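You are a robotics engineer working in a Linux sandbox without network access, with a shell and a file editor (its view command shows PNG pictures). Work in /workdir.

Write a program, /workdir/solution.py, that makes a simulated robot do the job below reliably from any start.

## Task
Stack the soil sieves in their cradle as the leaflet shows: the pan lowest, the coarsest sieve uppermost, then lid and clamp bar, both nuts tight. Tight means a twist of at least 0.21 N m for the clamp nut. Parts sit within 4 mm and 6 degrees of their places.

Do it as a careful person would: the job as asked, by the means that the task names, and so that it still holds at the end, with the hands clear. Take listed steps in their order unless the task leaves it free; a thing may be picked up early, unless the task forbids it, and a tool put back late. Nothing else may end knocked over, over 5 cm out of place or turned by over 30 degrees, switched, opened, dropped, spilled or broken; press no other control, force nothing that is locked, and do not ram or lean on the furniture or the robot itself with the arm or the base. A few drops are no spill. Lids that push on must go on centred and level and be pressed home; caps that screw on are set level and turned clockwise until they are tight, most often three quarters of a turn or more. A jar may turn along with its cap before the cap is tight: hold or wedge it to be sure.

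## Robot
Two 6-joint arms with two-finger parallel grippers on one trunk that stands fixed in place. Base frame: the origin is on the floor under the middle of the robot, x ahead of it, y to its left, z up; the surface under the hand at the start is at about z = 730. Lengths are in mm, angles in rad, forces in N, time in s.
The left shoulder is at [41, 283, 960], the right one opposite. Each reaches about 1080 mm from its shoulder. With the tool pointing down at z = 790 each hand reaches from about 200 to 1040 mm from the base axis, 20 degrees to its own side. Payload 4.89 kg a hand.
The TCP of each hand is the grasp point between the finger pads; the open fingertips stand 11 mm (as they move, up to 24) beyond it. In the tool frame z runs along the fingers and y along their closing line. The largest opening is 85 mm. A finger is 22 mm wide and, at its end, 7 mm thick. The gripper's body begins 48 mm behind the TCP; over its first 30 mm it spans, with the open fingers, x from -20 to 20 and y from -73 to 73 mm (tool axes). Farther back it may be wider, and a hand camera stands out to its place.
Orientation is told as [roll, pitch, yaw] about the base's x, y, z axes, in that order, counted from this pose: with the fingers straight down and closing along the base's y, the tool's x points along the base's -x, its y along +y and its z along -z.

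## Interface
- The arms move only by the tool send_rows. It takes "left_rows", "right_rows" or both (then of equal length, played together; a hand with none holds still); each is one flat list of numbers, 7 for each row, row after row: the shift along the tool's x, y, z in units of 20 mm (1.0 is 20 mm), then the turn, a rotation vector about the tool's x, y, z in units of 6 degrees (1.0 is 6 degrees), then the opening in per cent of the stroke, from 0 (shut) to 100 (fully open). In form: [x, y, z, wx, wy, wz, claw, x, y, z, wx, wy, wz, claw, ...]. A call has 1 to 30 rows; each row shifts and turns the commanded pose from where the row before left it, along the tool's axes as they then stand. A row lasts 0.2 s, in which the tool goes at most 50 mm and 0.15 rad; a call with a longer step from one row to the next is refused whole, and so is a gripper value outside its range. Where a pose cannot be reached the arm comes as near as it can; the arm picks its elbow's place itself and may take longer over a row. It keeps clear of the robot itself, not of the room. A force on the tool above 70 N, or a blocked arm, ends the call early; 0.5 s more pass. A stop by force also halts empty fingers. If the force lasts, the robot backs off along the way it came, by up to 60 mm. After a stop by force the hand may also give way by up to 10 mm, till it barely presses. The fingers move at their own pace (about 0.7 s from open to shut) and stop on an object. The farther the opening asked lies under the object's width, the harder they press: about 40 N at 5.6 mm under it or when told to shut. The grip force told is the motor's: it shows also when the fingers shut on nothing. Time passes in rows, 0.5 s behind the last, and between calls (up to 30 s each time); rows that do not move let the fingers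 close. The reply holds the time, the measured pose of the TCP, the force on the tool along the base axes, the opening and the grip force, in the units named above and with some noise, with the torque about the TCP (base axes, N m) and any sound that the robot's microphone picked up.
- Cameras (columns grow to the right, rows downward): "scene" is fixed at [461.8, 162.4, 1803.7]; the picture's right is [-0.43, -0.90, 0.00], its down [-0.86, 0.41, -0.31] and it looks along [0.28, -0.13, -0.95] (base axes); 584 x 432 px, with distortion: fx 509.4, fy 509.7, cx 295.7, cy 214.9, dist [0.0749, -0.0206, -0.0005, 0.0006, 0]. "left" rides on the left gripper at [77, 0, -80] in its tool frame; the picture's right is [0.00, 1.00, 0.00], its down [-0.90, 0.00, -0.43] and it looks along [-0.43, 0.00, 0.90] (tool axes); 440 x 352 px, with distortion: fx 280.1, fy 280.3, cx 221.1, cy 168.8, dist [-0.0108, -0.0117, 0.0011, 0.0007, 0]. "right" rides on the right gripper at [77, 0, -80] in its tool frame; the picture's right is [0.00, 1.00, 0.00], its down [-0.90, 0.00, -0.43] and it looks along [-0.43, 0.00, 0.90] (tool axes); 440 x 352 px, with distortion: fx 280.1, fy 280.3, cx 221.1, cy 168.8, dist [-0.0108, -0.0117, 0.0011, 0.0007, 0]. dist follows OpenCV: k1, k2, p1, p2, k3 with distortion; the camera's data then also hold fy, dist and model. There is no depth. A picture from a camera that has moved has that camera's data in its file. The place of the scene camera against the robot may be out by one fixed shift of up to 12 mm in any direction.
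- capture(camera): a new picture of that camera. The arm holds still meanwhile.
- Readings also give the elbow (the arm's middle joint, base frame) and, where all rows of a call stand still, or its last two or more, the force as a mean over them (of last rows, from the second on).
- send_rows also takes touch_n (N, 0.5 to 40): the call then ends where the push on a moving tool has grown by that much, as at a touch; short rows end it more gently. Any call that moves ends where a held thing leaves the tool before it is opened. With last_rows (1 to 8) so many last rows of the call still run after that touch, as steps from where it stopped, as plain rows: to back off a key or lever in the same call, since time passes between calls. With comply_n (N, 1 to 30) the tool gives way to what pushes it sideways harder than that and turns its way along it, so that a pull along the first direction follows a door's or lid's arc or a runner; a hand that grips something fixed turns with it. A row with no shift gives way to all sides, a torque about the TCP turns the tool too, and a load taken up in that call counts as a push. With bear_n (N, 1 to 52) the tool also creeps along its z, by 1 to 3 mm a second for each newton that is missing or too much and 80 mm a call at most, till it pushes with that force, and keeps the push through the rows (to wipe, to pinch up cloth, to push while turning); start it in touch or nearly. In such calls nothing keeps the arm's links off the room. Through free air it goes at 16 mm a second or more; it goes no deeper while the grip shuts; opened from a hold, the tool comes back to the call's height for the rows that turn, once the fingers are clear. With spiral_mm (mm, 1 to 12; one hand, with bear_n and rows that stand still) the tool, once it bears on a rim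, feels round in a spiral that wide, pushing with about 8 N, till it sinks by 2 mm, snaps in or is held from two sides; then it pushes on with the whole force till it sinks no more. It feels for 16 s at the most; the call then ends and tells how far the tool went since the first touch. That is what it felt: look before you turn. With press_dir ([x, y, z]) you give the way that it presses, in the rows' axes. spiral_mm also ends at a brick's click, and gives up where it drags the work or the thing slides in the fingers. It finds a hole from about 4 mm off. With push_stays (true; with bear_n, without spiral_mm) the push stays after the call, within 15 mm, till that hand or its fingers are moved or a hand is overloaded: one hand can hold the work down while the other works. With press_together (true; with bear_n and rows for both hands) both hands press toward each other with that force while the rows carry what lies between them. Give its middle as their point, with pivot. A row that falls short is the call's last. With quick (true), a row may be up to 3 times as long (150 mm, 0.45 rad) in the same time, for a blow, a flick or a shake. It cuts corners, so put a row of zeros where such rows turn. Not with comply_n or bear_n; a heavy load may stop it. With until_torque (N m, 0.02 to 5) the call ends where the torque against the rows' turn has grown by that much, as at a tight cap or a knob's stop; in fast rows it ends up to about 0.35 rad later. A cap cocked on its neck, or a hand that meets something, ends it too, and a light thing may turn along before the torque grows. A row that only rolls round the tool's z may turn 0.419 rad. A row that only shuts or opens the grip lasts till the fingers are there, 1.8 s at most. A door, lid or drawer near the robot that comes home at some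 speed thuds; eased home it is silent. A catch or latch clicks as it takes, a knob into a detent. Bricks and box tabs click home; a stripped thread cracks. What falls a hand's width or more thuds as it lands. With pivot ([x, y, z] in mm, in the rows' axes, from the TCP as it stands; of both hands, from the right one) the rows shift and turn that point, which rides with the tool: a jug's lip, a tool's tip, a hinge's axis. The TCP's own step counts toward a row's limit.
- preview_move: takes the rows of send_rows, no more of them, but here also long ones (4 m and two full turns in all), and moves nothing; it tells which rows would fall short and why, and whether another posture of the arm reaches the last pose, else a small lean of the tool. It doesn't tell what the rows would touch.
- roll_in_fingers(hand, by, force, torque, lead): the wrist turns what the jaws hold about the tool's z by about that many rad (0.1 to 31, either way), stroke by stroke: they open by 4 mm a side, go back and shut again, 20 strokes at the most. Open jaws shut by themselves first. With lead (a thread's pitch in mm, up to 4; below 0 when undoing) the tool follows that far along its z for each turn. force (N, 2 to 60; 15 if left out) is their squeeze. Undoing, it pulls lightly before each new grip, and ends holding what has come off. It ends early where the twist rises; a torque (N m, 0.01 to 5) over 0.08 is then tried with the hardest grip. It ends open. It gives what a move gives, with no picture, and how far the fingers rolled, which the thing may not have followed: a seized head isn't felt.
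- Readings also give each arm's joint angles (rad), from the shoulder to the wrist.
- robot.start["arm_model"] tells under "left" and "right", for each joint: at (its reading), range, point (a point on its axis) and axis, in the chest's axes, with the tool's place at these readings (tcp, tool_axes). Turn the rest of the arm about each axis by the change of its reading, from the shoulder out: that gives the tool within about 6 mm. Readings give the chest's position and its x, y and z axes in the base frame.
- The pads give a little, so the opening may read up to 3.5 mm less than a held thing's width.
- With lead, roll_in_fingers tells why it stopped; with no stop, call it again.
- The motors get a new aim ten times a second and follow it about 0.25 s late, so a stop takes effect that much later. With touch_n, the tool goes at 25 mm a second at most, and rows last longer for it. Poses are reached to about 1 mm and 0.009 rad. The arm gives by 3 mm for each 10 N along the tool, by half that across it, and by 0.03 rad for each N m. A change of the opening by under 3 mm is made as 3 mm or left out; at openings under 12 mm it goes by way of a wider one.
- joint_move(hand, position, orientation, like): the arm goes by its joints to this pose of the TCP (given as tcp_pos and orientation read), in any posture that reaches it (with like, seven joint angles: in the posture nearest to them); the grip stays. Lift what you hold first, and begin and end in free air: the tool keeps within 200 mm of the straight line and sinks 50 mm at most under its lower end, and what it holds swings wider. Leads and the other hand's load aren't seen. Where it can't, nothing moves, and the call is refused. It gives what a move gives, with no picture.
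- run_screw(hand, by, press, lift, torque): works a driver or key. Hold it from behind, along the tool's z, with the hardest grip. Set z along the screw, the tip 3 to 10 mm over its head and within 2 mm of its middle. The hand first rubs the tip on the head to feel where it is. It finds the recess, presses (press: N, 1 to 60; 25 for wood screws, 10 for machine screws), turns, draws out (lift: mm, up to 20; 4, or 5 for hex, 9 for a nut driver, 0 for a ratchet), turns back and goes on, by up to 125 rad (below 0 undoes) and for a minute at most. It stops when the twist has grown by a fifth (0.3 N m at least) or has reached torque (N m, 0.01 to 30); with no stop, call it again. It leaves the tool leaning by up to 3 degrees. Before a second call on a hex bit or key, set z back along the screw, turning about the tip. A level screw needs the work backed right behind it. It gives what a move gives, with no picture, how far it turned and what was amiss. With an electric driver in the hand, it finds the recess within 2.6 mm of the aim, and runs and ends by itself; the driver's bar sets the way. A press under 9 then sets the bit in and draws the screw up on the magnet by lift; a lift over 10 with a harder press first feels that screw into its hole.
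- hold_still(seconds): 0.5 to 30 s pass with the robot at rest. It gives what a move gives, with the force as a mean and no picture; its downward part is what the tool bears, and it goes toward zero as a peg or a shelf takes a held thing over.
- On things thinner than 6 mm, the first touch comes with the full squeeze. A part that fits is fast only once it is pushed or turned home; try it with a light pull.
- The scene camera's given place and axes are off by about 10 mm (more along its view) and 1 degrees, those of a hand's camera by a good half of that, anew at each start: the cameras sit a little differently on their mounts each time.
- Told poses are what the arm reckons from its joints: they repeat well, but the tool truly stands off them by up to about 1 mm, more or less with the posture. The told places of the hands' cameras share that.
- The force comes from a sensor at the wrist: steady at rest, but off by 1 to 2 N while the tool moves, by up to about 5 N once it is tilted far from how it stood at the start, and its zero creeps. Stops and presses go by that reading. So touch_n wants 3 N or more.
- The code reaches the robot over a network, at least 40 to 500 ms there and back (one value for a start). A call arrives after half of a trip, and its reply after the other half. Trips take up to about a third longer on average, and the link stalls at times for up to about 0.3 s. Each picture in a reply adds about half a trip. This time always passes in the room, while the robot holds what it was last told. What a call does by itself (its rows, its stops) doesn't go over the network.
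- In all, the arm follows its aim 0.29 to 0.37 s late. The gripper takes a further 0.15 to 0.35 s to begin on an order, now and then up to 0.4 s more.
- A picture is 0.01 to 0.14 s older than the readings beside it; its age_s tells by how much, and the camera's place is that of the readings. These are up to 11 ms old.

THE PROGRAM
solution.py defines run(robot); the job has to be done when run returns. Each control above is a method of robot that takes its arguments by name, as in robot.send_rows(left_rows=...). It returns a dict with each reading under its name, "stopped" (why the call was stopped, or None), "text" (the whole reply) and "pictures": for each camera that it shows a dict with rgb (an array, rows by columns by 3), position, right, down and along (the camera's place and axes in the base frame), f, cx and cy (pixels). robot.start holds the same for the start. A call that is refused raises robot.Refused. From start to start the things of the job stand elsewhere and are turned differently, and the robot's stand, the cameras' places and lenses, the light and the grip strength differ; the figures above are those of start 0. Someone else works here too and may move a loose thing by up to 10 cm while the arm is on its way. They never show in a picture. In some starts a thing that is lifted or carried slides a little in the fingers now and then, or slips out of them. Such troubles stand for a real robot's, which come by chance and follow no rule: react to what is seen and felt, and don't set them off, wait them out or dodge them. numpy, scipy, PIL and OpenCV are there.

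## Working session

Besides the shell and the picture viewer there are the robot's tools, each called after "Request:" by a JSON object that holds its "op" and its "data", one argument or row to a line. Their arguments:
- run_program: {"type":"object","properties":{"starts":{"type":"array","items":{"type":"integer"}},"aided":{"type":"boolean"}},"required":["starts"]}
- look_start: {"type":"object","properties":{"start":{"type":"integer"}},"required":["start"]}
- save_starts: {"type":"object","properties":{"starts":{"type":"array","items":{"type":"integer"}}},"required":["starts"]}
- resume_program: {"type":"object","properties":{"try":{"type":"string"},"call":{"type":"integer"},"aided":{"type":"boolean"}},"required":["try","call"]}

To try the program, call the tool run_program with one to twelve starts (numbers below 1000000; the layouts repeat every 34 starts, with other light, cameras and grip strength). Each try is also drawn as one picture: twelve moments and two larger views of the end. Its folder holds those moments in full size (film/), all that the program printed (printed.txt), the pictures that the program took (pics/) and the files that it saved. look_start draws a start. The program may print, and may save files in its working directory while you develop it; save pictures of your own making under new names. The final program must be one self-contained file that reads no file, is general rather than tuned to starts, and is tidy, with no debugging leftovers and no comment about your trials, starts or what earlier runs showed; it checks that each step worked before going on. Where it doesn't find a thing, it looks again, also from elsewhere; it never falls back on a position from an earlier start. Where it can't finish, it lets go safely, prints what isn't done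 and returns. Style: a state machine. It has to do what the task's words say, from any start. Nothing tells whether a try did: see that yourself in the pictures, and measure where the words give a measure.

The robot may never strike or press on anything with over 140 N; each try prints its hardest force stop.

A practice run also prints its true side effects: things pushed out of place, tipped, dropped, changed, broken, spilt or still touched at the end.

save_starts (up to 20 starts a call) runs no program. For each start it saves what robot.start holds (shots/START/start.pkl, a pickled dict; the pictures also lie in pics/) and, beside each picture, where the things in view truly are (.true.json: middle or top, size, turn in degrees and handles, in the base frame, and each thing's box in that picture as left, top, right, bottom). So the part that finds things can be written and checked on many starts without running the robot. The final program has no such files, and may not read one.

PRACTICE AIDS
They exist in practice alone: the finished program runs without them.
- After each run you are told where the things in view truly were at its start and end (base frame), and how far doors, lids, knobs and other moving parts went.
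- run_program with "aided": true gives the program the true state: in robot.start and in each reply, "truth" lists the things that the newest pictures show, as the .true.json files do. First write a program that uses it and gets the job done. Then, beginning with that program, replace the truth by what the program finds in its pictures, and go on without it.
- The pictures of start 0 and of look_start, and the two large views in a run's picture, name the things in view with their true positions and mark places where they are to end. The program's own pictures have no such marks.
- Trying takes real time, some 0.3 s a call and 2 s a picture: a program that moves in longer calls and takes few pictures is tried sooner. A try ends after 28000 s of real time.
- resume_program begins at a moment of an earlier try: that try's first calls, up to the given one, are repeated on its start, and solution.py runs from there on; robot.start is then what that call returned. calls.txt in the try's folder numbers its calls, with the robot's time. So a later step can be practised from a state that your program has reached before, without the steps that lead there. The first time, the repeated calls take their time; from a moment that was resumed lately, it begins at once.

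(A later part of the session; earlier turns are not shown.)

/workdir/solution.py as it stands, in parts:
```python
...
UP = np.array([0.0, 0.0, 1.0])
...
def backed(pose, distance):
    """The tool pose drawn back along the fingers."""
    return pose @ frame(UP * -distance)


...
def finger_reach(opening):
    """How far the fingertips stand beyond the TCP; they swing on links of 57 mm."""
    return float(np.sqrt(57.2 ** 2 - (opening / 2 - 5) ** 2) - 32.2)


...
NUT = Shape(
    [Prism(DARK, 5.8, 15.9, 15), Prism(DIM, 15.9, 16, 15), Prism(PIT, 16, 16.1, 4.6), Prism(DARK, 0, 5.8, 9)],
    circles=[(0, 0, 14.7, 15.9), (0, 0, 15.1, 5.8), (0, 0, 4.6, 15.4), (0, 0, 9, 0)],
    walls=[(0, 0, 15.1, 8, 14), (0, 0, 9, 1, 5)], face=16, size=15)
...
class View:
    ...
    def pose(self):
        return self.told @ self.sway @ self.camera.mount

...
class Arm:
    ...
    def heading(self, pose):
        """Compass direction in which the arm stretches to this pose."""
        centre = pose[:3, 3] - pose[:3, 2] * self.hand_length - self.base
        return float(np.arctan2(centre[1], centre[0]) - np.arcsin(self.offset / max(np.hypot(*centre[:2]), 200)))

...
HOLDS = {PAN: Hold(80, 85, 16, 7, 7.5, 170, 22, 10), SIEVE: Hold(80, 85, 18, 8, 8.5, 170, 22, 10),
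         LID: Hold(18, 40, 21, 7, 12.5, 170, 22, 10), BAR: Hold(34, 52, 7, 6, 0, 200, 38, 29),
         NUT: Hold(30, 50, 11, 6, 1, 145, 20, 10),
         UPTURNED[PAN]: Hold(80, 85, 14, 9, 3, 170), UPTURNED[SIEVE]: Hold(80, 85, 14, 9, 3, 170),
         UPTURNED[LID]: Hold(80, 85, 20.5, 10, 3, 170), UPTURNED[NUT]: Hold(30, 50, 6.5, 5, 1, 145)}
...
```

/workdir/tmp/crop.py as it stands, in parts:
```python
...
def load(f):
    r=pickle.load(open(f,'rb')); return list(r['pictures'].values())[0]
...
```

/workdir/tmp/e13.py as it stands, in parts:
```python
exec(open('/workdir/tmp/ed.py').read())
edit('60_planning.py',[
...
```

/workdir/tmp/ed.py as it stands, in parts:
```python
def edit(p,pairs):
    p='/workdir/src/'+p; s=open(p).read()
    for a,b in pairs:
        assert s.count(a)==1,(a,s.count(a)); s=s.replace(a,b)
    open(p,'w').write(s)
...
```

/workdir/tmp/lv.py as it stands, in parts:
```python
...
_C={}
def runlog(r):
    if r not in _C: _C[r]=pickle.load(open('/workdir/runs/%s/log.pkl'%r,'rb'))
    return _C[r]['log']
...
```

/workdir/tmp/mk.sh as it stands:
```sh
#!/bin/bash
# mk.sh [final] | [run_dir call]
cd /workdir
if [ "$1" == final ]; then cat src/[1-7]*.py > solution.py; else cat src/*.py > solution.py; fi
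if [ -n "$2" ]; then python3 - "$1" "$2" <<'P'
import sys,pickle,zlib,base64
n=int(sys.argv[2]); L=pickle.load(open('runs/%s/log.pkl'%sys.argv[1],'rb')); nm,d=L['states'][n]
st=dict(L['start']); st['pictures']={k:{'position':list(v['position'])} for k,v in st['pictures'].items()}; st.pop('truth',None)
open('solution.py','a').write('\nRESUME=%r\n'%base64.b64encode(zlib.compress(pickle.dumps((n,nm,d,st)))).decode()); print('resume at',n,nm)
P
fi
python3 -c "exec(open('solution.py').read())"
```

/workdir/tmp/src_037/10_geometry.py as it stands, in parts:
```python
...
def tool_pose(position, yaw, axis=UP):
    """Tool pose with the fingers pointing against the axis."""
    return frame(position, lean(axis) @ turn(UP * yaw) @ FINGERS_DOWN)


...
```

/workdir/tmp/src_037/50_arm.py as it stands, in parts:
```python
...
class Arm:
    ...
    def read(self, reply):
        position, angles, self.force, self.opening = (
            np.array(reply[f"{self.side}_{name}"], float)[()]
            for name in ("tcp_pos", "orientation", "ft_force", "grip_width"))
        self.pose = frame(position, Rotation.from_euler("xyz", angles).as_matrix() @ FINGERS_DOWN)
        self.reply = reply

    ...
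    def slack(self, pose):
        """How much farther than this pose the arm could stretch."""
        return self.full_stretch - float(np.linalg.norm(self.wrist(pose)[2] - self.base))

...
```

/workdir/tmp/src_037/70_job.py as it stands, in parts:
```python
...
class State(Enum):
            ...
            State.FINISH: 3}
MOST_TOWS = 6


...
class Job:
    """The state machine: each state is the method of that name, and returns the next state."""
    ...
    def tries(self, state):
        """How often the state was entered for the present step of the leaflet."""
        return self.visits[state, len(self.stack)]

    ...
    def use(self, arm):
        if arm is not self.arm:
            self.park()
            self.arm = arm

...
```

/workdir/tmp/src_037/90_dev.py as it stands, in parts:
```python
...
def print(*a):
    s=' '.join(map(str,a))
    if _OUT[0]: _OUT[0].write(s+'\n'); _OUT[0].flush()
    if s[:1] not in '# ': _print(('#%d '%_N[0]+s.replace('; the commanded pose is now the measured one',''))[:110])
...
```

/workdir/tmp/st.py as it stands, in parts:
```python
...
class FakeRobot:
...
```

Request:
{"op": "run_program", "data": {
  "starts": [24,25,26,27,28,29,30,31,32,33]
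}}

```text
start 24: the program ran to its end; ended at 1568 s after 644 calls; force stops 0; side effects: none; picture: runs/038_start24/film.png
truly, at the start (base frame, mm): sieve cradle middle [819.0, 70.0, 827.0], turned 13.0 degrees; sieve pan middle [807.0, 398.0, 749.0], turned 174.0 degrees; yellow soil sieve middle [697.0, -290.0, 752.0], turned -35.0 degrees; blue soil sieve middle [813.0, 223.0, 752.0], turned -92.0 degrees; red soil sieve middle [826.0, -384.0, 752.0], turned 28.0 degrees; green soil sieve middle [690.0, 423.0, 752.0], turned 172.0 degrees; orange soil sieve middle [825.0, -238.0, 752.0], turned -97.0 degrees; purple soil sieve middle [673.0, 294.0, 752.0], turned 142.0 degrees; sieve lid middle [646.0, -412.0, 751.0], turned 172.0 degrees; clamp bar middle [921.0, 316.0, 751.0], turned -72.0 degrees; clamp nut middle [908.0, -181.0, 746.0], turned -167.0 degrees; clamp nut middle [968.0, -383.0, 741.0], turned -74.0 degrees; sieve board middle [783.0, 310.0, 737.0], turned -94.0 degrees; clamp board middle [806.0, -296.0, 734.0], turned -89.0 degrees
truly, at the end (base frame, mm): sieve cradle middle [744.0, -10.0, 827.0], turned 43.0 degrees; sieve pan middle [743.0, -10.0, 753.0], turned 152.0 degrees; yellow soil sieve middle [743.0, -10.0, 772.0], turned -38.0 degrees; blue soil sieve middle [743.0, -10.0, 794.0], turned -98.0 degrees; red soil sieve middle [743.0, -10.0, 816.0], turned 26.0 degrees; green soil sieve middle [743.0, -10.0, 837.0], turned 150.0 degrees; orange soil sieve middle [743.0, -10.0, 859.0], turned -94.0 degrees; purple soil sieve middle [743.0, -9.0, 881.0], turned 146.0 degrees; sieve lid middle [743.0, -10.0, 904.0], turned -151.0 degrees; clamp bar middle [744.0, -10.0, 906.0], turned 43.0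 degrees; clamp nut middle [792.0, 35.0, 920.0], turned -34.0 degrees; clamp nut middle [696.0, -55.0, 920.0], turned 66.0 degrees; sieve board middle [783.0, 310.0, 737.0], turned -94.0 degrees; clamp board middle [806.0, -296.0, 734.0], turned -89.0 degrees
done: the sieves are stacked and clamped

start 25: the program ran to its end; ended at 1569 s after 613 calls; force stops 0; side effects: none; picture: runs/038_start25/film.png
truly, at the start (base frame, mm): sieve cradle middle [770.0, 68.0, 827.0], turned 139.0 degrees; sieve pan middle [880.0, 415.0, 749.0], turned -156.0 degrees; yellow soil sieve middle [724.0, -301.0, 752.0], turned -93.0 degrees; blue soil sieve middle [820.0, 242.0, 752.0], turned -104.0 degrees; red soil sieve middle [886.0, -431.0, 750.0], turned -72.0 degrees; green soil sieve middle [705.0, 428.0, 751.0], turned -24.0 degrees; orange soil sieve middle [822.0, -177.0, 752.0], turned -151.0 degrees; purple soil sieve middle [689.0, 280.0, 752.0], turned 158.0 degrees; sieve lid middle [728.0, -418.0, 752.0], turned 176.0 degrees; clamp bar middle [936.0, 240.0, 750.0], turned -105.0 degrees; clamp nut middle [905.0, -286.0, 746.0], turned -131.0 degrees; clamp nut middle [909.0, -168.0, 741.0], turned 97.0 degrees; sieve board middle [800.0, 300.0, 737.0], turned -90.0 degrees; clamp board middle [800.0, -300.0, 734.0], turned -90.0 degrees
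truly, at the end (base frame, mm): sieve cradle middle [768.0, 58.0, 827.0], turned 133.0 degrees; sieve pan middle [768.0, 58.0, 753.0], turned -178.0 degrees; yellow soil sieve middle [768.0, 58.0, 772.0], turned -90.0 degrees; blue soil sieve middle [767.0, 58.0, 794.0], turned -106.0 degrees; red soil sieve middle [767.0, 57.0, 816.0], turned -54.0 degrees; green soil sieve middle [767.0, 58.0, 838.0], turned -42.0 degrees; orange soil sieve middle [767.0, 58.0, 860.0], turned -163.0 degrees; purple soil sieve middle [768.0, 57.0, 882.0], turned 146.0 degrees; sieve lid middle [768.0, 58.0, 904.0], turned -169.0 degrees; clamp bar middle [767.0, 58.0, 907.0], turned 133.0 degrees; clamp nut middle [813.0, 10.0, 921.0], turned -125.0 degrees; clamp nut middle [722.0, 106.0, 921.0], turned 56.0 degrees; clamp board middle [800.0, -300.0, 734.0], turned -90.0 degrees; sieve board middle [800.0, 300.0, 737.0], turned -90.0 degrees
done: the sieves are stacked and clamped

start 26: the program ran to its end; ended at 1642 s after 722 calls; force stops 0; side effects: none; picture: runs/038_start26/film.png
truly, at the start (base frame, mm): sieve cradle middle [741.0, -192.0, 827.0], turned 8.0 degrees; sieve pan middle [860.0, 246.0, 749.0], turned -108.0 degrees; yellow soil sieve middle [654.0, -399.0, 752.0], turned -78.0 degrees; blue soil sieve middle [806.0, 118.0, 752.0], turned -90.0 degrees; red soil sieve middle [818.0, -476.0, 752.0], turned -122.0 degrees; green soil sieve middle [644.0, 274.0, 751.0], turned 75.0 degrees; orange soil sieve middle [820.0, -342.0, 752.0], turned -98.0 degrees; purple soil sieve middle [675.0, 110.0, 752.0], turned 151.0 degrees; sieve lid middle [680.0, -505.0, 752.0], turned 174.0 degrees; clamp bar middle [958.0, 311.0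, 744.0], turned -89.0 degrees; clamp nut middle [915.0, -355.0, 746.0], turned -90.0 degrees; clamp nut middle [942.0, -304.0, 746.0], turned -76.0 degrees; clamp board middle [800.0, -400.0, 734.0], turned -90.0 degrees; sieve board middle [806.0, 221.0, 737.0], turned -87.0 degrees
truly, at the end (base frame, mm): sieve cradle middle [734.0, -126.0, 827.0], turned 45.0 degrees; sieve pan middle [733.0, -127.0, 753.0], turned -113.0 degrees; yellow soil sieve middle [733.0, -127.0, 772.0], turned -62.0 degrees; blue soil sieve middle [733.0, -126.0, 794.0], turned -80.0 degrees; red soil sieve middle [734.0, -126.0, 816.0], turned -105.0 degrees; green soil sieve middle [734.0, -126.0, 837.0], turned 69.0 degrees; orange soil sieve middle [733.0, -127.0, 859.0], turned -96.0 degrees; purple soil sieve middle [733.0, -126.0, 881.0], turned 171.0 degrees; sieve lid middle [733.0, -126.0, 904.0], turned -155.0 degrees; clamp bar middle [733.0, -126.0, 906.0], turned 45.0 degrees; clamp nut middle [780.0, -80.0, 920.0], turned 27.0 degrees; clamp nut middle [687.0, -173.0, 920.0], turned 40.0 degrees; clamp board middle [800.0, -400.0, 734.0], turned -90.0 degrees
done: the sieves are stacked and clamped

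start 27: the program ran to its end; ended at 1592 s after 715 calls; force stops 0; side effects: none; picture: runs/038_start27/film.png
truly, at the start (base frame, mm): sieve cradle middle [859.0, 81.0, 827.0], turned 35.0 degrees; sieve pan middle [807.0, 461.0, 749.0], turned 97.0 degrees; yellow soil sieve middle [662.0, -143.0, 752.0], turned -1.0 degrees; blue soil sieve middle [817.0, 290.0, 752.0], turned -102.0 degrees; red soil sieve middle [812.0, -304.0, 752.0], turned -86.0 degrees; green soil sieve middle [663.0, 374.0, 752.0], turned 97.0 degrees; orange soil sieve middle [823.0, -128.0, 752.0], turned 31.0 degrees; purple soil sieve middle [703.0, 238.0, 752.0], turned -178.0 degrees; sieve lid middle [695.0, -373.0, 751.0], turned -3.0 degrees; clamp bar middle [915.0, 352.0, 751.0], turned -88.0 degrees; clamp nut middle [956.0, -160.0, 741.0], turned 116.0 degrees; clamp nut middle [650.0, -256.0, 746.0], turned -22.0 degrees; clamp board middle [794.0, -246.0, 734.0], turned -91.0 degrees; sieve board middle [795.0, 348.0, 737.0], turned -88.0 degrees
truly, at the end (base frame, mm): sieve cradle middle [754.0, -14.0, 827.0], turned 42.0 degrees; sieve pan middle [754.0, -14.0, 753.0], turned 74.0 degrees; yellow soil sieve middle [753.0, -14.0, 772.0], turned -17.0 degrees; blue soil sieve middle [753.0, -14.0, 794.0], turned -109.0 degrees; red soil sieve middle [753.0, -14.0, 816.0], turned -84.0 degrees; green soil sieve middle [753.0, -14.0, 837.0], turned 73.0 degrees; orange soil sieve middle [754.0, -14.0, 859.0], turned 18.0 degrees; purple soil sieve middle [754.0, -14.0, 881.0], turned -176.0 degrees; sieve lid middle [754.0, -15.0, 904.0], turned 38.0 degrees; clamp bar middle [754.0, -15.0, 906.0], turned -138.0 degrees; clamp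 nut middle [803.0, 30.0, 920.0], turned -101.0 degrees; clamp nut middle [705.0, -58.0, 920.0], turned 106.0 degrees; sieve board middle [795.0, 348.0, 737.0], turned -88.0 degrees; clamp board middle [794.0, -246.0, 734.0], turned -91.0 degrees
done: the sieves are stacked and clamped

start 28: the program ran to its end; ended at 1706 s after 755 calls; force stops 0; side effects: none; picture: runs/038_start28/film.png
truly, at the start (base frame, mm): sieve cradle middle [870.0, 70.0, 827.0], turned -151.0 degrees; sieve pan middle [820.0, 408.0, 749.0], turned -90.0 degrees; yellow soil sieve middle [709.0, -195.0, 752.0], turned 5.0 degrees; blue soil sieve middle [782.0, 278.0, 752.0], turned 20.0 degrees; red soil sieve middle [829.0, -321.0, 752.0], turned -83.0 degrees; green soil sieve middle [650.0, 479.0, 750.0], turned -107.0 degrees; orange soil sieve middle [848.0, -135.0, 751.0], turned 7.0 degrees; purple soil sieve middle [660.0, 264.0, 752.0], turned 122.0 degrees; sieve lid middle [685.0, -361.0, 752.0], turned 56.0 degrees; clamp bar middle [923.0, 327.0, 751.0], turned -111.0 degrees; clamp nut middle [924.0, -198.0, 746.0], turned -7.0 degrees; clamp nut middle [945.0, -142.0, 746.0], turned -136.0 degrees; sieve board middle [800.0, 350.0, 737.0], turned -90.0 degrees; clamp board middle [808.0, -264.0, 734.0], turned -88.0 degrees
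truly, at the end (base frame, mm): sieve cradle middle [747.0, -19.0, 827.0], turned -142.0 degrees; sieve pan middle [747.0, -18.0, 753.0], turned -116.0 degrees; yellow soil sieve middle [747.0, -18.0, 772.0], turned -17.0 degrees; blue soil sieve middle [747.0, -18.0, 794.0], turned 9.0 degrees; red soil sieve middle [747.0, -18.0, 816.0], turned -89.0 degrees; green soil sieve middle [747.0, -18.0, 837.0], turned -149.0 degrees; orange soil sieve middle [746.0, -18.0, 859.0], turned -10.0 degrees; purple soil sieve middle [747.0, -18.0, 881.0], turned 121.0 degrees; sieve lid middle [746.0, -18.0, 904.0], turned 79.0 degrees; clamp bar middle [747.0, -19.0, 906.0], turned -142.0 degrees; clamp nut middle [799.0, 22.0, 920.0], turned 17.0 degrees; clamp nut middle [696.0, -60.0, 920.0], turned -22.0 degrees; sieve board middle [800.0, 350.0, 737.0], turned -90.0 degrees; clamp board middle [808.0, -264.0, 734.0], turned -88.0 degrees
done: the sieves are stacked and clamped

start 29: the program ran to its end; ended at 1493 s after 674 calls; force stops 0; side effects: none; picture: runs/038_start29/film.png
truly, at the start (base frame, mm): sieve cradle middle [859.0, 92.0, 827.0], turned -7.0 degrees; sieve pan middle [819.0, 414.0, 749.0], turned 174.0 degrees; yellow soil sieve middle [680.0, -142.0, 752.0], turned 63.0 degrees; blue soil sieve middle [825.0, 268.0, 752.0], turned -96.0 degrees; red soil sieve middle [813.0, -368.0, 752.0], turned -43.0 degrees; green soil sieve middle [683.0, 438.0, 750.0], turned 48.0 degrees; orange soil sieve middle [817.0, -148.0, 752.0], turned 155.0 degrees; purple soil sieve middle [711.0, 253.0, 752.0], turned -85.0 degrees; sieve lid middle [683.0, -331.0, 752.0], turned -40.0 degrees; clamp bar middle [916.0,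 339.0, 751.0], turned -82.0 degrees; clamp nut middle [957.0, -163.0, 741.0], turned -22.0 degrees; clamp nut middle [740.0, -239.0, 746.0], turned 44.0 degrees; sieve board middle [797.0, 323.0, 737.0], turned -82.0 degrees; clamp board middle [797.0, -245.0, 734.0], turned -90.0 degrees
truly, at the end (base frame, mm): sieve cradle middle [776.0, 39.0, 827.0], turned -50.0 degrees; sieve pan middle [776.0, 39.0, 753.0], turned 154.0 degrees; yellow soil sieve middle [776.0, 39.0, 772.0], turned 48.0 degrees; blue soil sieve middle [775.0, 39.0, 794.0], turned -102.0 degrees; red soil sieve middle [775.0, 40.0, 816.0], turned -29.0 degrees; green soil sieve middle [776.0, 39.0, 838.0], turned 25.0 degrees; orange soil sieve middle [776.0, 39.0, 860.0], turned 140.0 degrees; purple soil sieve middle [776.0, 39.0, 882.0], turned -105.0 degrees; sieve lid middle [776.0, 39.0, 904.0], turned -44.0 degrees; clamp bar middle [776.0, 39.0, 907.0], turned -50.0 degrees; clamp nut middle [819.0, -11.0, 921.0], turned -55.0 degrees; clamp nut middle [734.0, 89.0, 921.0], turned -43.0 degrees; sieve board middle [797.0, 323.0, 737.0], turned -82.0 degrees
done: the sieves are stacked and clamped

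start 30: the program ran to its end; ended at 1624 s after 625 calls; force stops 0; side effects: none; picture: runs/038_start30/film.png
truly, at the start (base frame, mm): sieve cradle middle [762.0, -41.0, 827.0], turned -163.0 degrees; sieve pan middle [792.0, 323.0, 749.0], turned -159.0 degrees; yellow soil sieve middle [676.0, -295.0, 752.0], turned -32.0 degrees; blue soil sieve middle [810.0, 147.0, 752.0], turned -103.0 degrees; red soil sieve middle [819.0, -516.0, 751.0], turned 162.0 degrees; green soil sieve middle [666.0, 255.0, 752.0], turned 23.0 degrees; orange soil sieve middle [895.0, -269.0, 751.0], turned 100.0 degrees; purple soil sieve middle [675.0, 130.0, 752.0], turned -170.0 degrees; sieve lid middle [690.0, -490.0, 752.0], turned 157.0 degrees; clamp bar middle [949.0, 230.0, 744.0], turned -172.0 degrees; clamp nut middle [799.0, -353.0, 746.0], turned 96.0 degrees; clamp nut middle [930.0, -446.0, 741.0], turned 110.0 degrees; sieve board middle [794.0, 215.0, 737.0], turned -76.0 degrees; clamp board middle [771.0, -389.0, 734.0], turned -92.0 degrees
truly, at the end (base frame, mm): sieve cradle middle [762.0, -41.0, 827.0], turned -163.0 degrees; sieve pan middle [762.0, -41.0, 753.0], turned 173.0 degrees; red soil sieve middle [762.0, -40.0, 816.0], turned -130.0 degrees; green soil sieve middle [762.0, -40.0, 837.0], turned -5.0 degrees; orange soil sieve middle [762.0, -41.0, 859.0], turned 159.0 degrees; purple soil sieve middle [762.0, -41.0, 881.0], turned -178.0 degrees; sieve lid middle [762.0, -41.0, 904.0], turned -171.0 degrees; clamp bar middle [762.0, -41.0, 906.0], turned -163.0 degrees; clamp nut middle [699.0, -60.0, 920.0], turned -77.0 degrees; clamp board middle [771.0, -389.0, 734.0], turned -92.0 degrees
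done: the sieves are stacked and clamped

start 31: the program ran to its end; ended at 1434 s after 642 calls; force stops 0; side effects: none; picture: runs/038_start31/film.png
truly, at the start (base frame, mm): sieve cradle middle [846.0, 51.0, 827.0], turned -60.0 degrees; sieve pan middle [822.0, 474.0, 748.0], turned -83.0 degrees; yellow soil sieve middle [727.0, -193.0, 752.0], turned -122.0 degrees; blue soil sieve middle [839.0, 318.0, 752.0], turned -152.0 degrees; red soil sieve middle [881.0, -338.0, 752.0], turned 153.0 degrees; green soil sieve middle [692.0, 438.0, 751.0], turned 140.0 degrees; orange soil sieve middle [879.0, -177.0, 752.0], turned -98.0 degrees; purple soil sieve middle [715.0, 227.0, 751.0], turned -143.0 degrees; sieve lid middle [707.0, -327.0, 752.0], turned 18.0 degrees; clamp bar middle [970.0, 350.0, 751.0], turned -90.0 degrees; clamp nut middle [968.0, -122.0, 746.0], turned -10.0 degrees; clamp nut middle [991.0, -266.0, 746.0], turned 149.0 degrees; sieve board middle [850.0, 350.0, 737.0], turned -90.0 degrees
truly, at the end (base frame, mm): sieve cradle middle [778.0, -15.0, 827.0], turned -104.0 degrees; sieve pan middle [778.0, -14.0, 753.0], turned -153.0 degrees; yellow soil sieve middle [778.0, -14.0, 772.0], turned -111.0 degrees; blue soil sieve middle [778.0, -15.0, 794.0], turned 153.0 degrees; red soil sieve middle [778.0, -15.0, 816.0], turned 179.0 degrees; green soil sieve middle [778.0, -14.0, 837.0], turned 70.0 degrees; orange soil sieve middle [778.0, -15.0, 859.0], turned -87.0 degrees; purple soil sieve middle [778.0, -15.0, 881.0], turned 169.0 degrees; sieve lid middle [777.0, -15.0, 904.0], turned 52.0 degrees; clamp bar middle [777.0, -14.0, 906.0], turned 76.0 degrees; clamp nut middle [761.0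, -79.0, 920.0], turned 125.0 degrees; clamp nut middle [794.0, 49.0, 920.0], turned -90.0 degrees; sieve board middle [850.0, 350.0, 737.0], turned -90.0 degrees
done: the sieves are stacked and clamped

start 32: the program ran to its end; ended at 1395 s after 596 calls; force stops 0; side effects: none; picture: runs/038_start32/film.png
truly, at the start (base frame, mm): sieve cradle middle [792.0, -58.0, 827.0], turned 111.0 degrees; sieve pan middle [822.0, 350.0, 749.0], turned -178.0 degrees; yellow soil sieve middle [699.0, -265.0, 752.0], turned 20.0 degrees; blue soil sieve middle [796.0, 216.0, 752.0], turned -102.0 degrees; red soil sieve middle [812.0, -469.0, 752.0], turned 82.0 degrees; green soil sieve middle [686.0, 372.0, 752.0], turned -144.0 degrees; orange soil sieve middle [946.0, -423.0, 752.0], turned 122.0 degrees; purple soil sieve middle [677.0, 154.0, 752.0], turned -5.0 degrees; sieve lid middle [647.0, -433.0, 752.0], turned 22.0 degrees; clamp bar middle [895.0, 277.0, 751.0], turned -88.0 degrees; clamp nut middle [961.0, -251.0, 742.0], turned 92.0 degrees; clamp nut middle [933.0, -340.0, 746.0], turned 179.0 degrees; sieve board middle [775.0, 273.0, 737.0], turned -88.0 degrees; clamp board middle [800.0, -350.0, 734.0], turned -90.0 degrees
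truly, at the end (base frame, mm): sieve cradle middle [792.0, -58.0, 827.0], turned 111.0 degrees; sieve pan middle [792.0, -58.0, 753.0], turned 165.0 degrees; yellow soil sieve middle [792.0, -58.0, 772.0], turned 1.0 degrees; blue soil sieve middle [792.0, -58.0, 794.0], turned -126.0 degrees; red soil sieve middle [792.0, -58.0, 816.0], turned 78.0 degrees; green soil sieve middle [792.0, -57.0, 837.0], turned 177.0 degrees; orange soil sieve middle [792.0, -57.0, 859.0], turned 117.0 degrees; purple soil sieve middle [792.0, -57.0, 881.0], turned -19.0 degrees; sieve lid middle [792.0, -58.0, 904.0], turned 12.0 degrees; clamp bar middle [793.0, -58.0, 906.0], turned -69.0 degrees; clamp nut middle [769.0, 4.0, 920.0], turned -103.0 degrees; clamp nut middle [816.0, -119.0, 920.0], turned -88.0 degrees; clamp board middle [800.0, -350.0, 734.0], turned -90.0 degrees; sieve board middle [775.0, 273.0, 737.0], turned -88.0 degrees
done: the sieves are stacked and clamped

start 33: the program ran to its end; ended at 1672 s after 801 calls; force stops 0; side effects: none; picture: runs/038_start33/film.png
truly, at the start (base frame, mm): sieve cradle middle [882.0, -1.0, 827.0], turned -99.0 degrees; sieve pan middle [820.0, 405.0, 749.0], turned -22.0 degrees; yellow soil sieve middle [674.0, -171.0, 750.0], turned -141.0 degrees; blue soil sieve middle [839.0, 182.0, 752.0], turned -180.0 degrees; red soil sieve middle [809.0, -414.0, 752.0], turned -47.0 degrees; green soil sieve middle [645.0, 380.0, 751.0], turned -86.0 degrees; orange soil sieve middle [846.0, -214.0, 752.0], turned -20.0 degrees; purple soil sieve middle [736.0, 172.0, 751.0], turned 102.0 degrees; sieve lid middle [680.0, -385.0, 752.0], turned 112.0 degrees; clamp bar middle [952.0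, 369.0, 744.0], turned 129.0 degrees; clamp nut middle [947.0, -193.0, 746.0], turned -22.0 degrees; clamp nut middle [731.0, -278.0, 746.0], turned -116.0 degrees; sieve board middle [800.0, 300.0, 737.0], turned -90.0 degrees; clamp board middle [800.0, -300.0, 734.0], turned -90.0 degrees
truly, at the end (base frame, mm): sieve cradle middle [816.0, 7.0, 827.0], turned -60.0 degrees; sieve pan middle [816.0, 7.0, 753.0], turned -52.0 degrees; yellow soil sieve middle [816.0, 7.0, 772.0], turned -165.0 degrees; blue soil sieve middle [816.0, 7.0, 794.0], turned 165.0 degrees; red soil sieve middle [816.0, 7.0, 816.0], turned -42.0 degrees; green soil sieve middle [816.0, 7.0, 837.0], turned -122.0 degrees; orange soil sieve middle [816.0, 6.0, 859.0], turned -29.0 degrees; purple soil sieve middle [816.0, 7.0, 881.0], turned 97.0 degrees; sieve lid middle [816.0, 6.0, 904.0], turned 112.0 degrees; clamp bar middle [816.0, 7.0, 906.0], turned 120.0 degrees; clamp nut middle [783.0, 64.0, 920.0], turned 43.0 degrees; clamp nut middle [849.0, -50.0, 921.0], turned -154.0 degrees; clamp board middle [800.0, -300.0, 734.0], turned -90.0 degrees; sieve board middle [801.0, 301.0, 737.0], turned -90.0 degrees
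giving up: no progress in TIGHTEN
not done: tightening
```

```bash
cd /workdir && ls runs/038_start33 runs/038_start33/pics | tail -12; grep -n "roll_in" runs/038_start33/calls.txt | awk '{printf "%s@%s ", $1, $2}'; echo; tail -32 runs/038_start33/calls.txt | awk '{printf "%s %s %s; ", $1,$2,$4}'; echo; ls runs/038_start30/pics | tail -4
python3 - <<'E'
import glob,cv2,numpy as np
a=sorted(glob.glob('/workdir/runs/038_start33/pics/*.png')); b=sorted(glob.glob('/workdir/runs/038_start30/pics/*.png'))
print(len(a),len(b))
fs=a[-4:]+[b[-6],b[-1]] if len(b)>6 else a[-6:]
ims=[]
for f in fs:
    im=cv2.resize(cv2.imread(f),(550,440)); cv2.putText(im,f.split('runs/')[1],(4,16),0,0.5,(0,255,255),1); ims.append(im)
cv2.imwrite('/workdir/tmp/a.png',np.vstack([np.hstack(ims[:3]),np.hstack(ims[3:])]))
E
```

```text
803_left.json
803_left.png
811_left.json
811_left.png
821_left.json
821_left.png
829_left.json
829_left.png
841_left.json
841_left.png
849_left.json
849_left.png
504:504@901.8 505:505@967.1 506:506@988.6 555:555@1121.8 556:556@1187.4 557:557@1209.5 578:578@1255.3 593:593@1292.8 611:611@1338.6 629:629@1373.8 648:648@1404.6 666:666@1436.5 686:686@1471.6 704:704@1502.7 721:721@1533.4 739:739@1564.9 757:757@1597.8 777:777@1631.0 797:797@1665.3 
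770 1611.2 send_rows; 771 1611.2 capture; 772 1612.2 send_rows; 773 1613.1 send_rows; 774 1613.9 send_rows; 775 1616.0 send_rows; 776 1618.1 send_rows; 777 1631.0 roll_in_fingers; 778 1632.3 send_rows; 779 1633.6 send_rows; 780 1634.5 send_rows; 781 1635.8 send_rows; 782 1636.8 send_rows; 783 1636.8 capture; 784 1638.0 send_rows; 785 1638.9 send_rows; 786 1640.3 send_rows; 787 1641.2 send_rows; 788 1642.1 send_rows; 789 1644.3 send_rows; 790 1645.2 send_rows; 791 1645.2 capture; 792 1646.2 send_rows; 793 1647.1 send_rows; 794 1647.9 send_rows; 795 1650.0 send_rows; 796 1652.0 send_rows; 797 1665.3 roll_in_fingers; 798 1666.4 send_rows; 799 1667.7 send_rows; 800 1670.6 send_rows; 801 1671.5 send_rows; 
664_right.json
664_right.png
676_right.json
676_right.png
149 131
```

View /workdir/tmp/a.png

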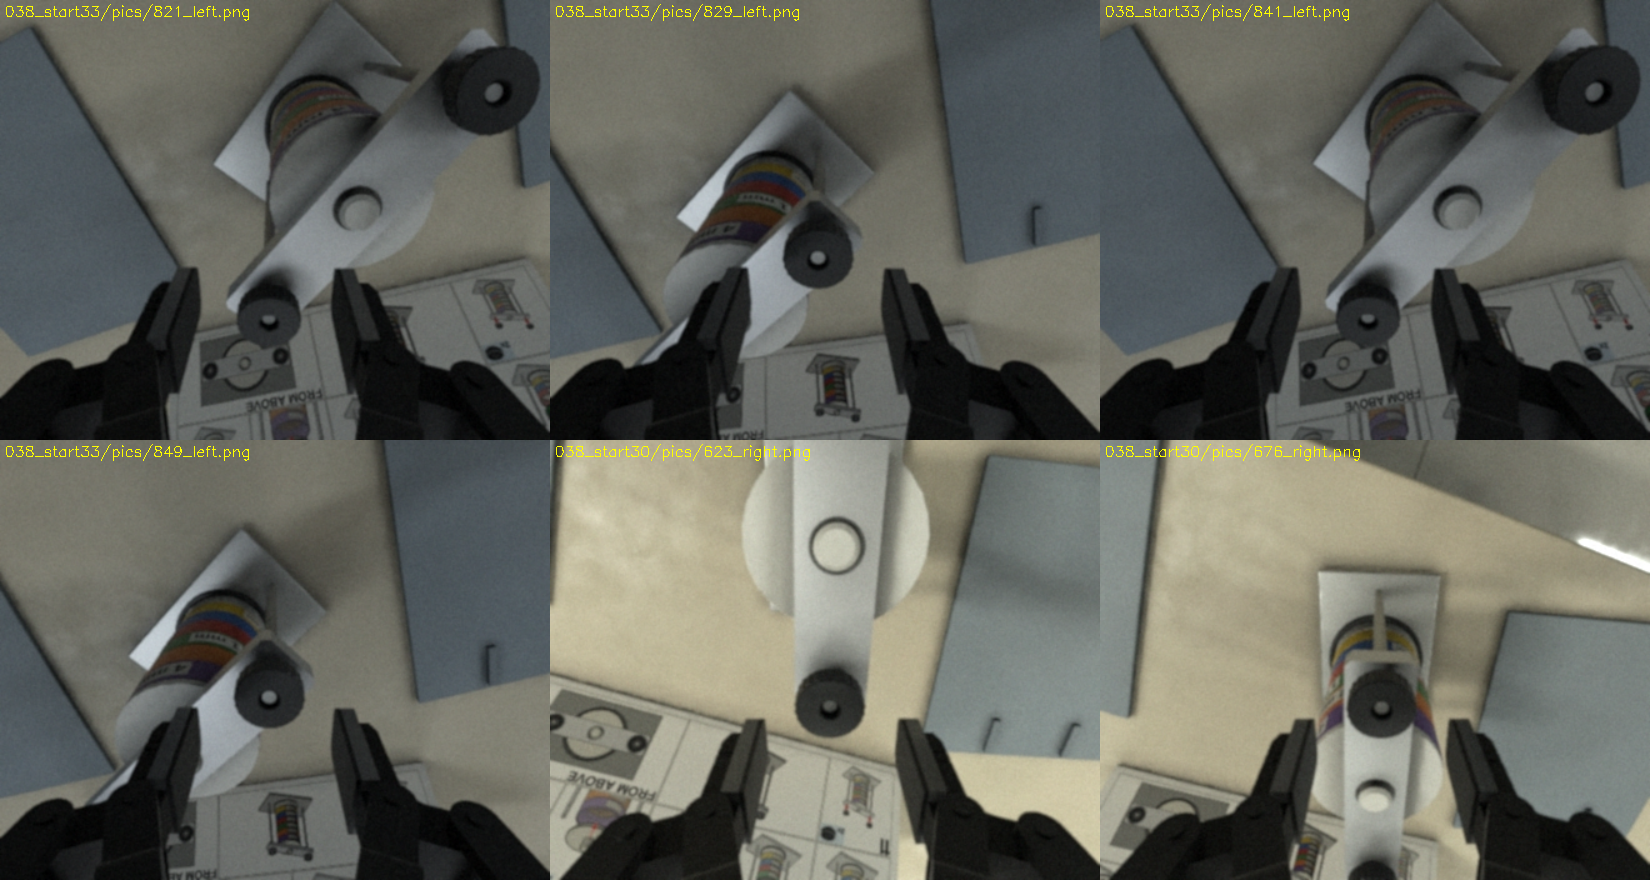

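```bash
cd /workdir && cat > tmp/c32.py <<'E'
exec(open('/workdir/tmp/st.py').read())
import json
r='034_start2063'; runlog(r); j=Job(FakeRobot(_C[r]['start']))
for p in ((783,64),(849,-50)):
    print(p,[(a.side,round(a.slack(tool_pose((*p,929),0))),round(a.slack(tool_pose((*p,967),0)))) for a in j.arms])
for n in (821,841,829,849):
    d=json.load(open('/workdir/runs/038_start33/pics/%d_left.json'%n)); print(n,d.get('position'))
E
python3 tmp/c32.py; grep -n "def turn_nut" -A34 src/70_job.py
```

```text
(783, 64) [('left', 91, 79), ('right', 29, 18)]
(849, -50) [('left', -19, -29), ('right', 27, 16)]
821 [745.4, -8.7, 1047.5]
841 [746.0, -8.9, 1047.9]
829 [709.4, 85.2, 1047.1]
849 [709.9, 85.8, 1046.2]
611:    def turn_nut(self, nut, angle):
612-        """Take the nut on its post from straight above and turn it by this angle; True where it gets tight first."""
613-        arm, hold = self.arm, HOLDS[NUT]
614-        grip = tool_pose(nut.pose[:3, 3] + UP * (hold.middle - hold.depth + finger_reach(hold.width)), 0)
615-        grip = tool_pose(grip[:3, 3], arm.heading(grip))
616-        self.part, stopped = nut, None
617-        arm.grip(hold.opening)
618-        self.travel(arm.drawn_in(backed(grip, 26), 2))
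619-        seen = fit(nut, [arm.look()], (1, 1, 0.7, 0.03, 0.03, 0.01), self.bodies(nut), (8, 6, 4, 3, 2, 2))
620-        if seen.match > LEAST_MATCH and arm.feel_in(moved(grip, seen.face - nut.face), hold.width):
621-            while angle > 0.5 and not stopped:
622-                arm.read(self.robot.roll_in_fingers(hand=arm.side, by=min(angle, 30.0), lead=THREAD_PITCH,
623-                                                    torque=NUT_TORQUE))
624-                arm.aim, stopped, rolled = arm.pose, arm.reply["stopped"], abs(arm.reply["fingers rolled"])
625-                nut.pose[2, 3] -= THREAD_PITCH * rolled / (2 * np.pi)
626-                angle -= max(rolled, 1.0)
627-        self.let_go()
628-        return "torque" in (stopped or "")
629-
630-    def screw(self):
631-        """Run the nut down to just above the bar; one nut alone would only tip the bar."""
632-        way = min(self.laid.pose[2, 3] - self.table, NUT_PERCH) - STEPS[-1][1] - NUT_PLAY
633-        self.turn_nut(self.laid, float(2 * np.pi * way / THREAD_PITCH))
634-        return State.CHECK
635-
636-    def tighten(self):
637-        """Tighten the nuts by turns, till each has met the torque with the other one tight."""
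638-        nut = self.stack[-1]
639-        self.use(max(self.arms, key=lambda arm: (arm is self.arm) * 50 + arm.slack(tool_pose(nut.face, 0))))
640-        self.tight = self.tight + 1 if self.turn_nut(nut, 3.0) else 0
641-        self.stack[-2:] = nut, self.stack[-2]
642-        return State.FINISH if self.tight >= 3 else State.TIGHTEN
643-
644-    # Checking, and coping.
645-
```

```bash
cd /workdir && cp solution.py tmp/final_038.py && cat > tmp/e14.py <<'E'
exec(open('/workdir/tmp/ed.py').read())
edit('70_job.py',[
('''        arm, hold = self.arm, HOLDS[NUT]
        grip = tool_pose(nut.pose[:3, 3] + UP * (hold.middle - hold.depth + finger_reach(hold.width)), 0)
        grip = tool_pose(grip[:3, 3], arm.heading(grip))
        self.part, stopped = nut, None
''','''        hold = HOLDS[NUT]
        grip = tool_pose(nut.pose[:3, 3] + UP * (hold.middle - hold.depth + finger_reach(hold.width)), 0)
        arm = max(self.arms, key=lambda arm: (min(arm.slack(backed(grip, 26)), 4), arm is self.arm))
        self.use(arm)
        grip = tool_pose(grip[:3, 3], arm.heading(grip))
        self.part, stopped = nut, None
'''),
('''        self.use(max(self.arms, key=lambda arm: (arm is self.arm) * 50 + arm.slack(tool_pose(nut.face, 0))))
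''',''),
('''        return State.FINISH if self.tight >= 3 else State.TIGHTEN
''','''        if self.tight >= 3:
            return State.FINISH
        return State.TIGHTEN if self.tries(State.TIGHTEN) % TURNS_PER_CHECK else State.CHECK
'''),
("MOST_TOWS = 6\n","MOST_TOWS, TURNS_PER_CHECK = 6, 8\n"),
])
E
python3 tmp/e14.py && for r in runs/03[34]_*; do grep -E "tighten ->" $r/log.txt | awk '{printf "%s",$4}'; echo -n " "; done; echo; grep -E "tighten ->" runs/034_start2052/log.txt; cat > src/95_exp.py <<'E'

TURNS_PER_CHECK=2
E
n=$(grep -E "tighten ->" runs/034_start2052/log.txt | head -1 | sed 's/^#//; s/ .*//'); tmp/mk.sh 034_start2052 $n
```

```text
rrrrrrr rrrrrrr rrrrrrr rrrrrrr rrrrrrr lrlrlrl rrrrrr rrrrrrr rrrrrrr rrrrrrr rrrrrrr rrrrrr rrrrr rrrrrr rrrrrr rrrrrr lllllll rrrrrrr rlrlrlr rrrrrrr lllllll rrrrr rrrrrrr rrrrrrr 
#508 t1334 c0 r tighten -> TIGHTEN 
#518 t1366 c0 r tighten -> TIGHTEN 
#528 t1395 c0 r tighten -> TIGHTEN 
#538 t1422 c0 r tighten -> TIGHTEN 
#548 t1449 c0 r tighten -> FINISH 
resume at 508 tighten
```

Request:
{"op": "resume_program", "data": {
  "try": "034_start2052",
  "call": 508
}}

```text
start 2052: the program ran to its end; ended at 1485 s after 70 calls; force stops 0; side effects: none; picture: runs/039_start2052/film.png
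truly, at the start (base frame, mm): sieve cradle middle [743.0, -51.0, 827.0], turned 100.0 degrees; sieve pan middle [815.0, 371.0, 749.0], turned -86.0 degrees; yellow soil sieve middle [678.0, -242.0, 752.0], turned 76.0 degrees; blue soil sieve middle [751.0, 217.0, 752.0], turned 94.0 degrees; red soil sieve middle [833.0, -347.0, 752.0], turned -86.0 degrees; green soil sieve middle [691.0, 406.0, 752.0], turned -99.0 degrees; orange soil sieve middle [835.0, -231.0, 752.0], turned -99.0 degrees; purple soil sieve middle [647.0, 249.0, 751.0], turned -90.0 degrees; sieve lid middle [718.0, -345.0, 752.0], turned -91.0 degrees; clamp bar middle [957.0, 323.0, 743.0], turned -156.0 degrees; clamp nut middle [916.0, -218.0, 746.0], turned -158.0 degrees; clamp nut middle [916.0, -420.0, 742.0], turned -30.0 degrees; sieve board middle [799.0, 311.0, 737.0], turned -86.0 degrees; clamp board middle [814.0, -289.0, 734.0], turned -91.0 degrees
truly, at the end (base frame, mm): sieve cradle middle [743.0, -51.0, 827.0], turned 100.0 degrees; sieve pan middle [743.0, -51.0, 753.0], turned -115.0 degrees; yellow soil sieve middle [743.0, -51.0, 772.0], turned 127.0 degrees; blue soil sieve middle [743.0, -50.0, 794.0], turned 71.0 degrees; red soil sieve middle [743.0, -51.0, 816.0], turned -31.0 degrees; green soil sieve middle [743.0, -50.0, 838.0], turned -144.0 degrees; orange soil sieve middle [743.0, -50.0, 860.0], turned -49.0 degrees; purple soil sieve middle [743.0, -50.0, 882.0], turned -133.0 degrees; sieve lid middle [743.0, -51.0, 904.0], turned -39.0 degrees; clamp bar middle [743.0, -51.0, 907.0], turned 100.0 degrees; sieve board middle [799.0, 311.0, 737.0], turned -86.0 degrees; clamp board middle [814.0, -289.0, 734.0], turned -91.0 degrees
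#578 done: the sieves are stacked and clamped
```

```bash
cd /workdir && ls src && cut -c1-150 runs/039_start2052/log.txt
```

```text
10_geometry.py
20_shapes.py
30_vision.py
40_finding.py
50_arm.py
60_planning.py
70_job.py
90_dev.py
95_exp.py
      base nut shift [-0.5 -0.3  0.1] m0.79
      feel_in True off [ 0.2  0.3 -0.3] w29.3 F[ 0.5 -0.7  0.5]
      roll 3.002 3 [731.4, 14.1, 941.5] [0.11, -0.03, 0.0]
#509 t1331 c0 r tighten -> TIGHTEN 
      base nut shift [-0.1 -0.1  0.2] m0.79
      feel_in True off [-0.2  0.1  0.9] w29.3 F[-0.5  2.3  1.9]
      roll 3.002 3 [755.2, -116.4, 942.6] [0.03, 0.01, -0.02]
#519 t1361 c0 r tighten -> CHECK 
      seen nut: [731.7  14.  912.5] t1.2 y115 m0.84 (3 views)
#529 t1374 c4 r check -> CHOOSE cradle [743.8 -50.9 730. ] t0.0 y100 m0.88
#538 t1374 c0 r choose -> TIGHTEN ======== nut
      base nut shift [-0.5  0.   0.2] m0.78
      feel_in True off [0.3 0.3 0.2] w29.6 F[-0.2 -0.7  0.5]
      ! #546 [731.5  14.  941.9] F[-0.2  0.2  0.1] w44.8: the twist at the wrist rose to the torque asked for
      roll 1.361 3 [731.5, 14.0, 941.9] [-0.04, -0.01, 0.0]
#538 t1408 c0 r tighten -> TIGHTEN 
      base nut shift [-0.3  0.1  0.1] m0.77
      feel_in True off [-0.5  0.3  0.1] w30.0 F[ 0.   0.6 -0.5]
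      ! #556 [ 754.3 -115.6  942. ] F[-0.7  0.  -0.2] w44.5: the twist at the wrist rose to the torque asked for
      roll 0.332 2 [754.3, -115.6, 942.0] [-0.02, -0.1, -0.01]
#548 t1436 c0 r tighten -> CHECK 
      seen nut: [731.5  14.2 912.5] t1.4 y116 m0.83 (3 views)
#558 t1449 c4 r check -> CHOOSE cradle [743.5 -50.6 730. ] t0.0 y100 m0.87
#567 t1449 c0 r choose -> TIGHTEN ======== nut
      base nut shift [-0.3 -0.2  0.2] m0.76
      feel_in True off [0.4 0.2 0.4] w30.0 F[ 0.5 -1.4  0.8]
      ! #574 [731.6  14.4 942.2] F[-0.5 -0.2 -0.1] w44.5: the twist at the wrist rose to the torque asked for
      roll 0.0 2 [731.6, 14.4, 942.2] [0.0, -0.08, -0.01]
#567 t1480 c0 r tighten -> FINISH 
#576 t1485 c0 r finish -> END 
done: the sieves are stacked and clamped
```

View /workdir/runs/039_start2052/film.png

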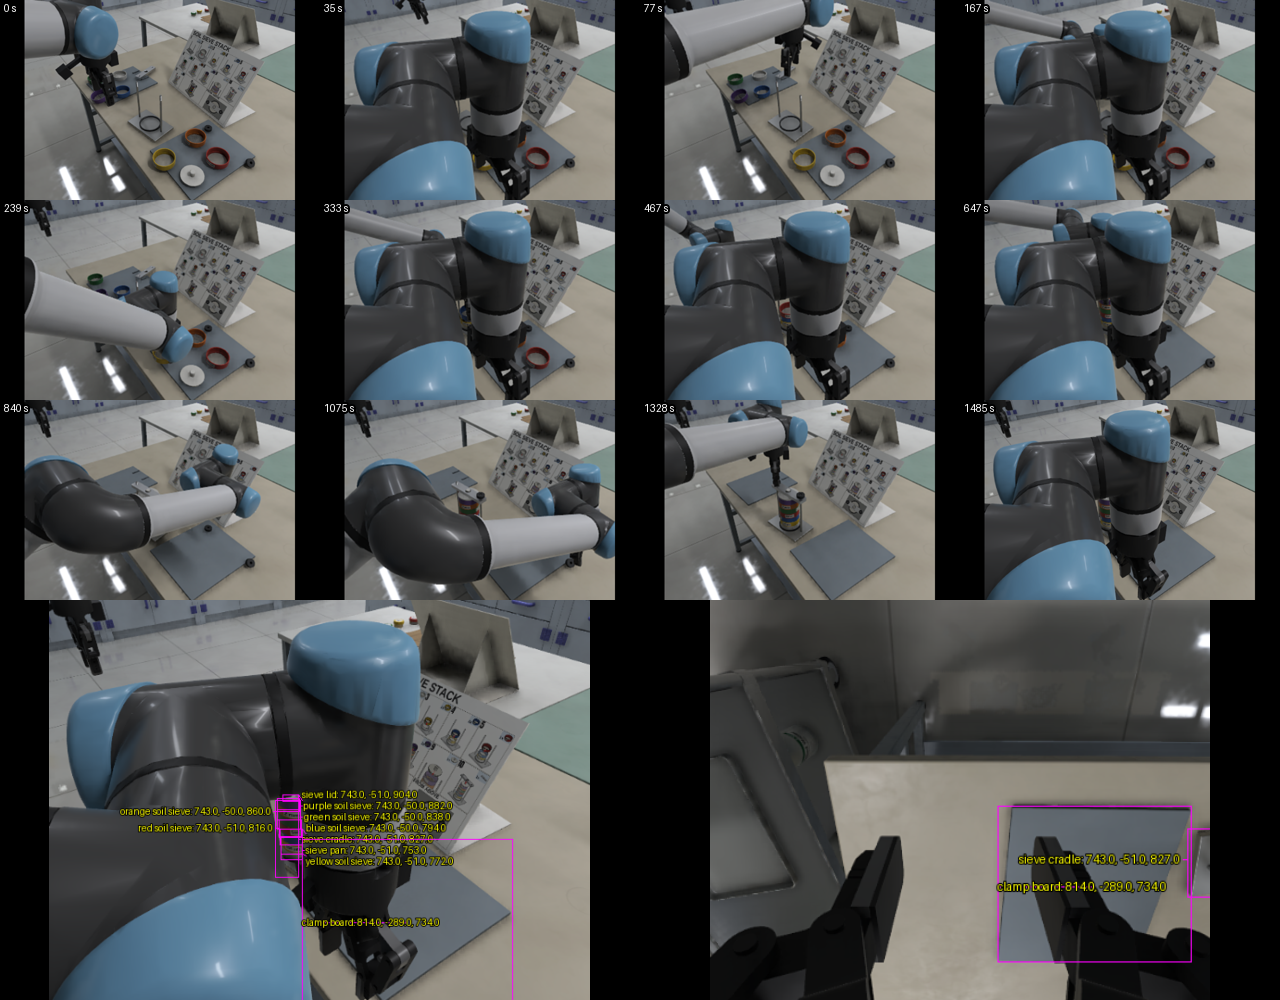

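```bash
cd /workdir && rm src/95_exp.py && tmp/mk.sh final && cp -r src tmp/src_040 && diff tmp/final_038.py solution.py; awk 'length>120' solution.py | wc -l; grep -cE "pickle|truth|RESUME|open\(" solution.py; md5sum solution.py
```

```text
1216c1216
< MOST_TOWS = 6
---
> MOST_TOWS, TURNS_PER_CHECK = 6, 8
1784c1784
<         arm, hold = self.arm, HOLDS[NUT]
---
>         hold = HOLDS[NUT]
1785a1786,1787
>         arm = max(self.arms, key=lambda arm: (min(arm.slack(backed(grip, 26)), 4), arm is self.arm))
>         self.use(arm)
1810d1811
<         self.use(max(self.arms, key=lambda arm: (arm is self.arm) * 50 + arm.slack(tool_pose(nut.face, 0))))
1813c1814,1816
<         return State.FINISH if self.tight >= 3 else State.TIGHTEN
---
>         if self.tight >= 3:
>             return State.FINISH
>         return State.TIGHTEN if self.tries(State.TIGHTEN) % TURNS_PER_CHECK else State.CHECK
0
0
7053f272a0ac224d39ff1158481e40c3  solution.py
```

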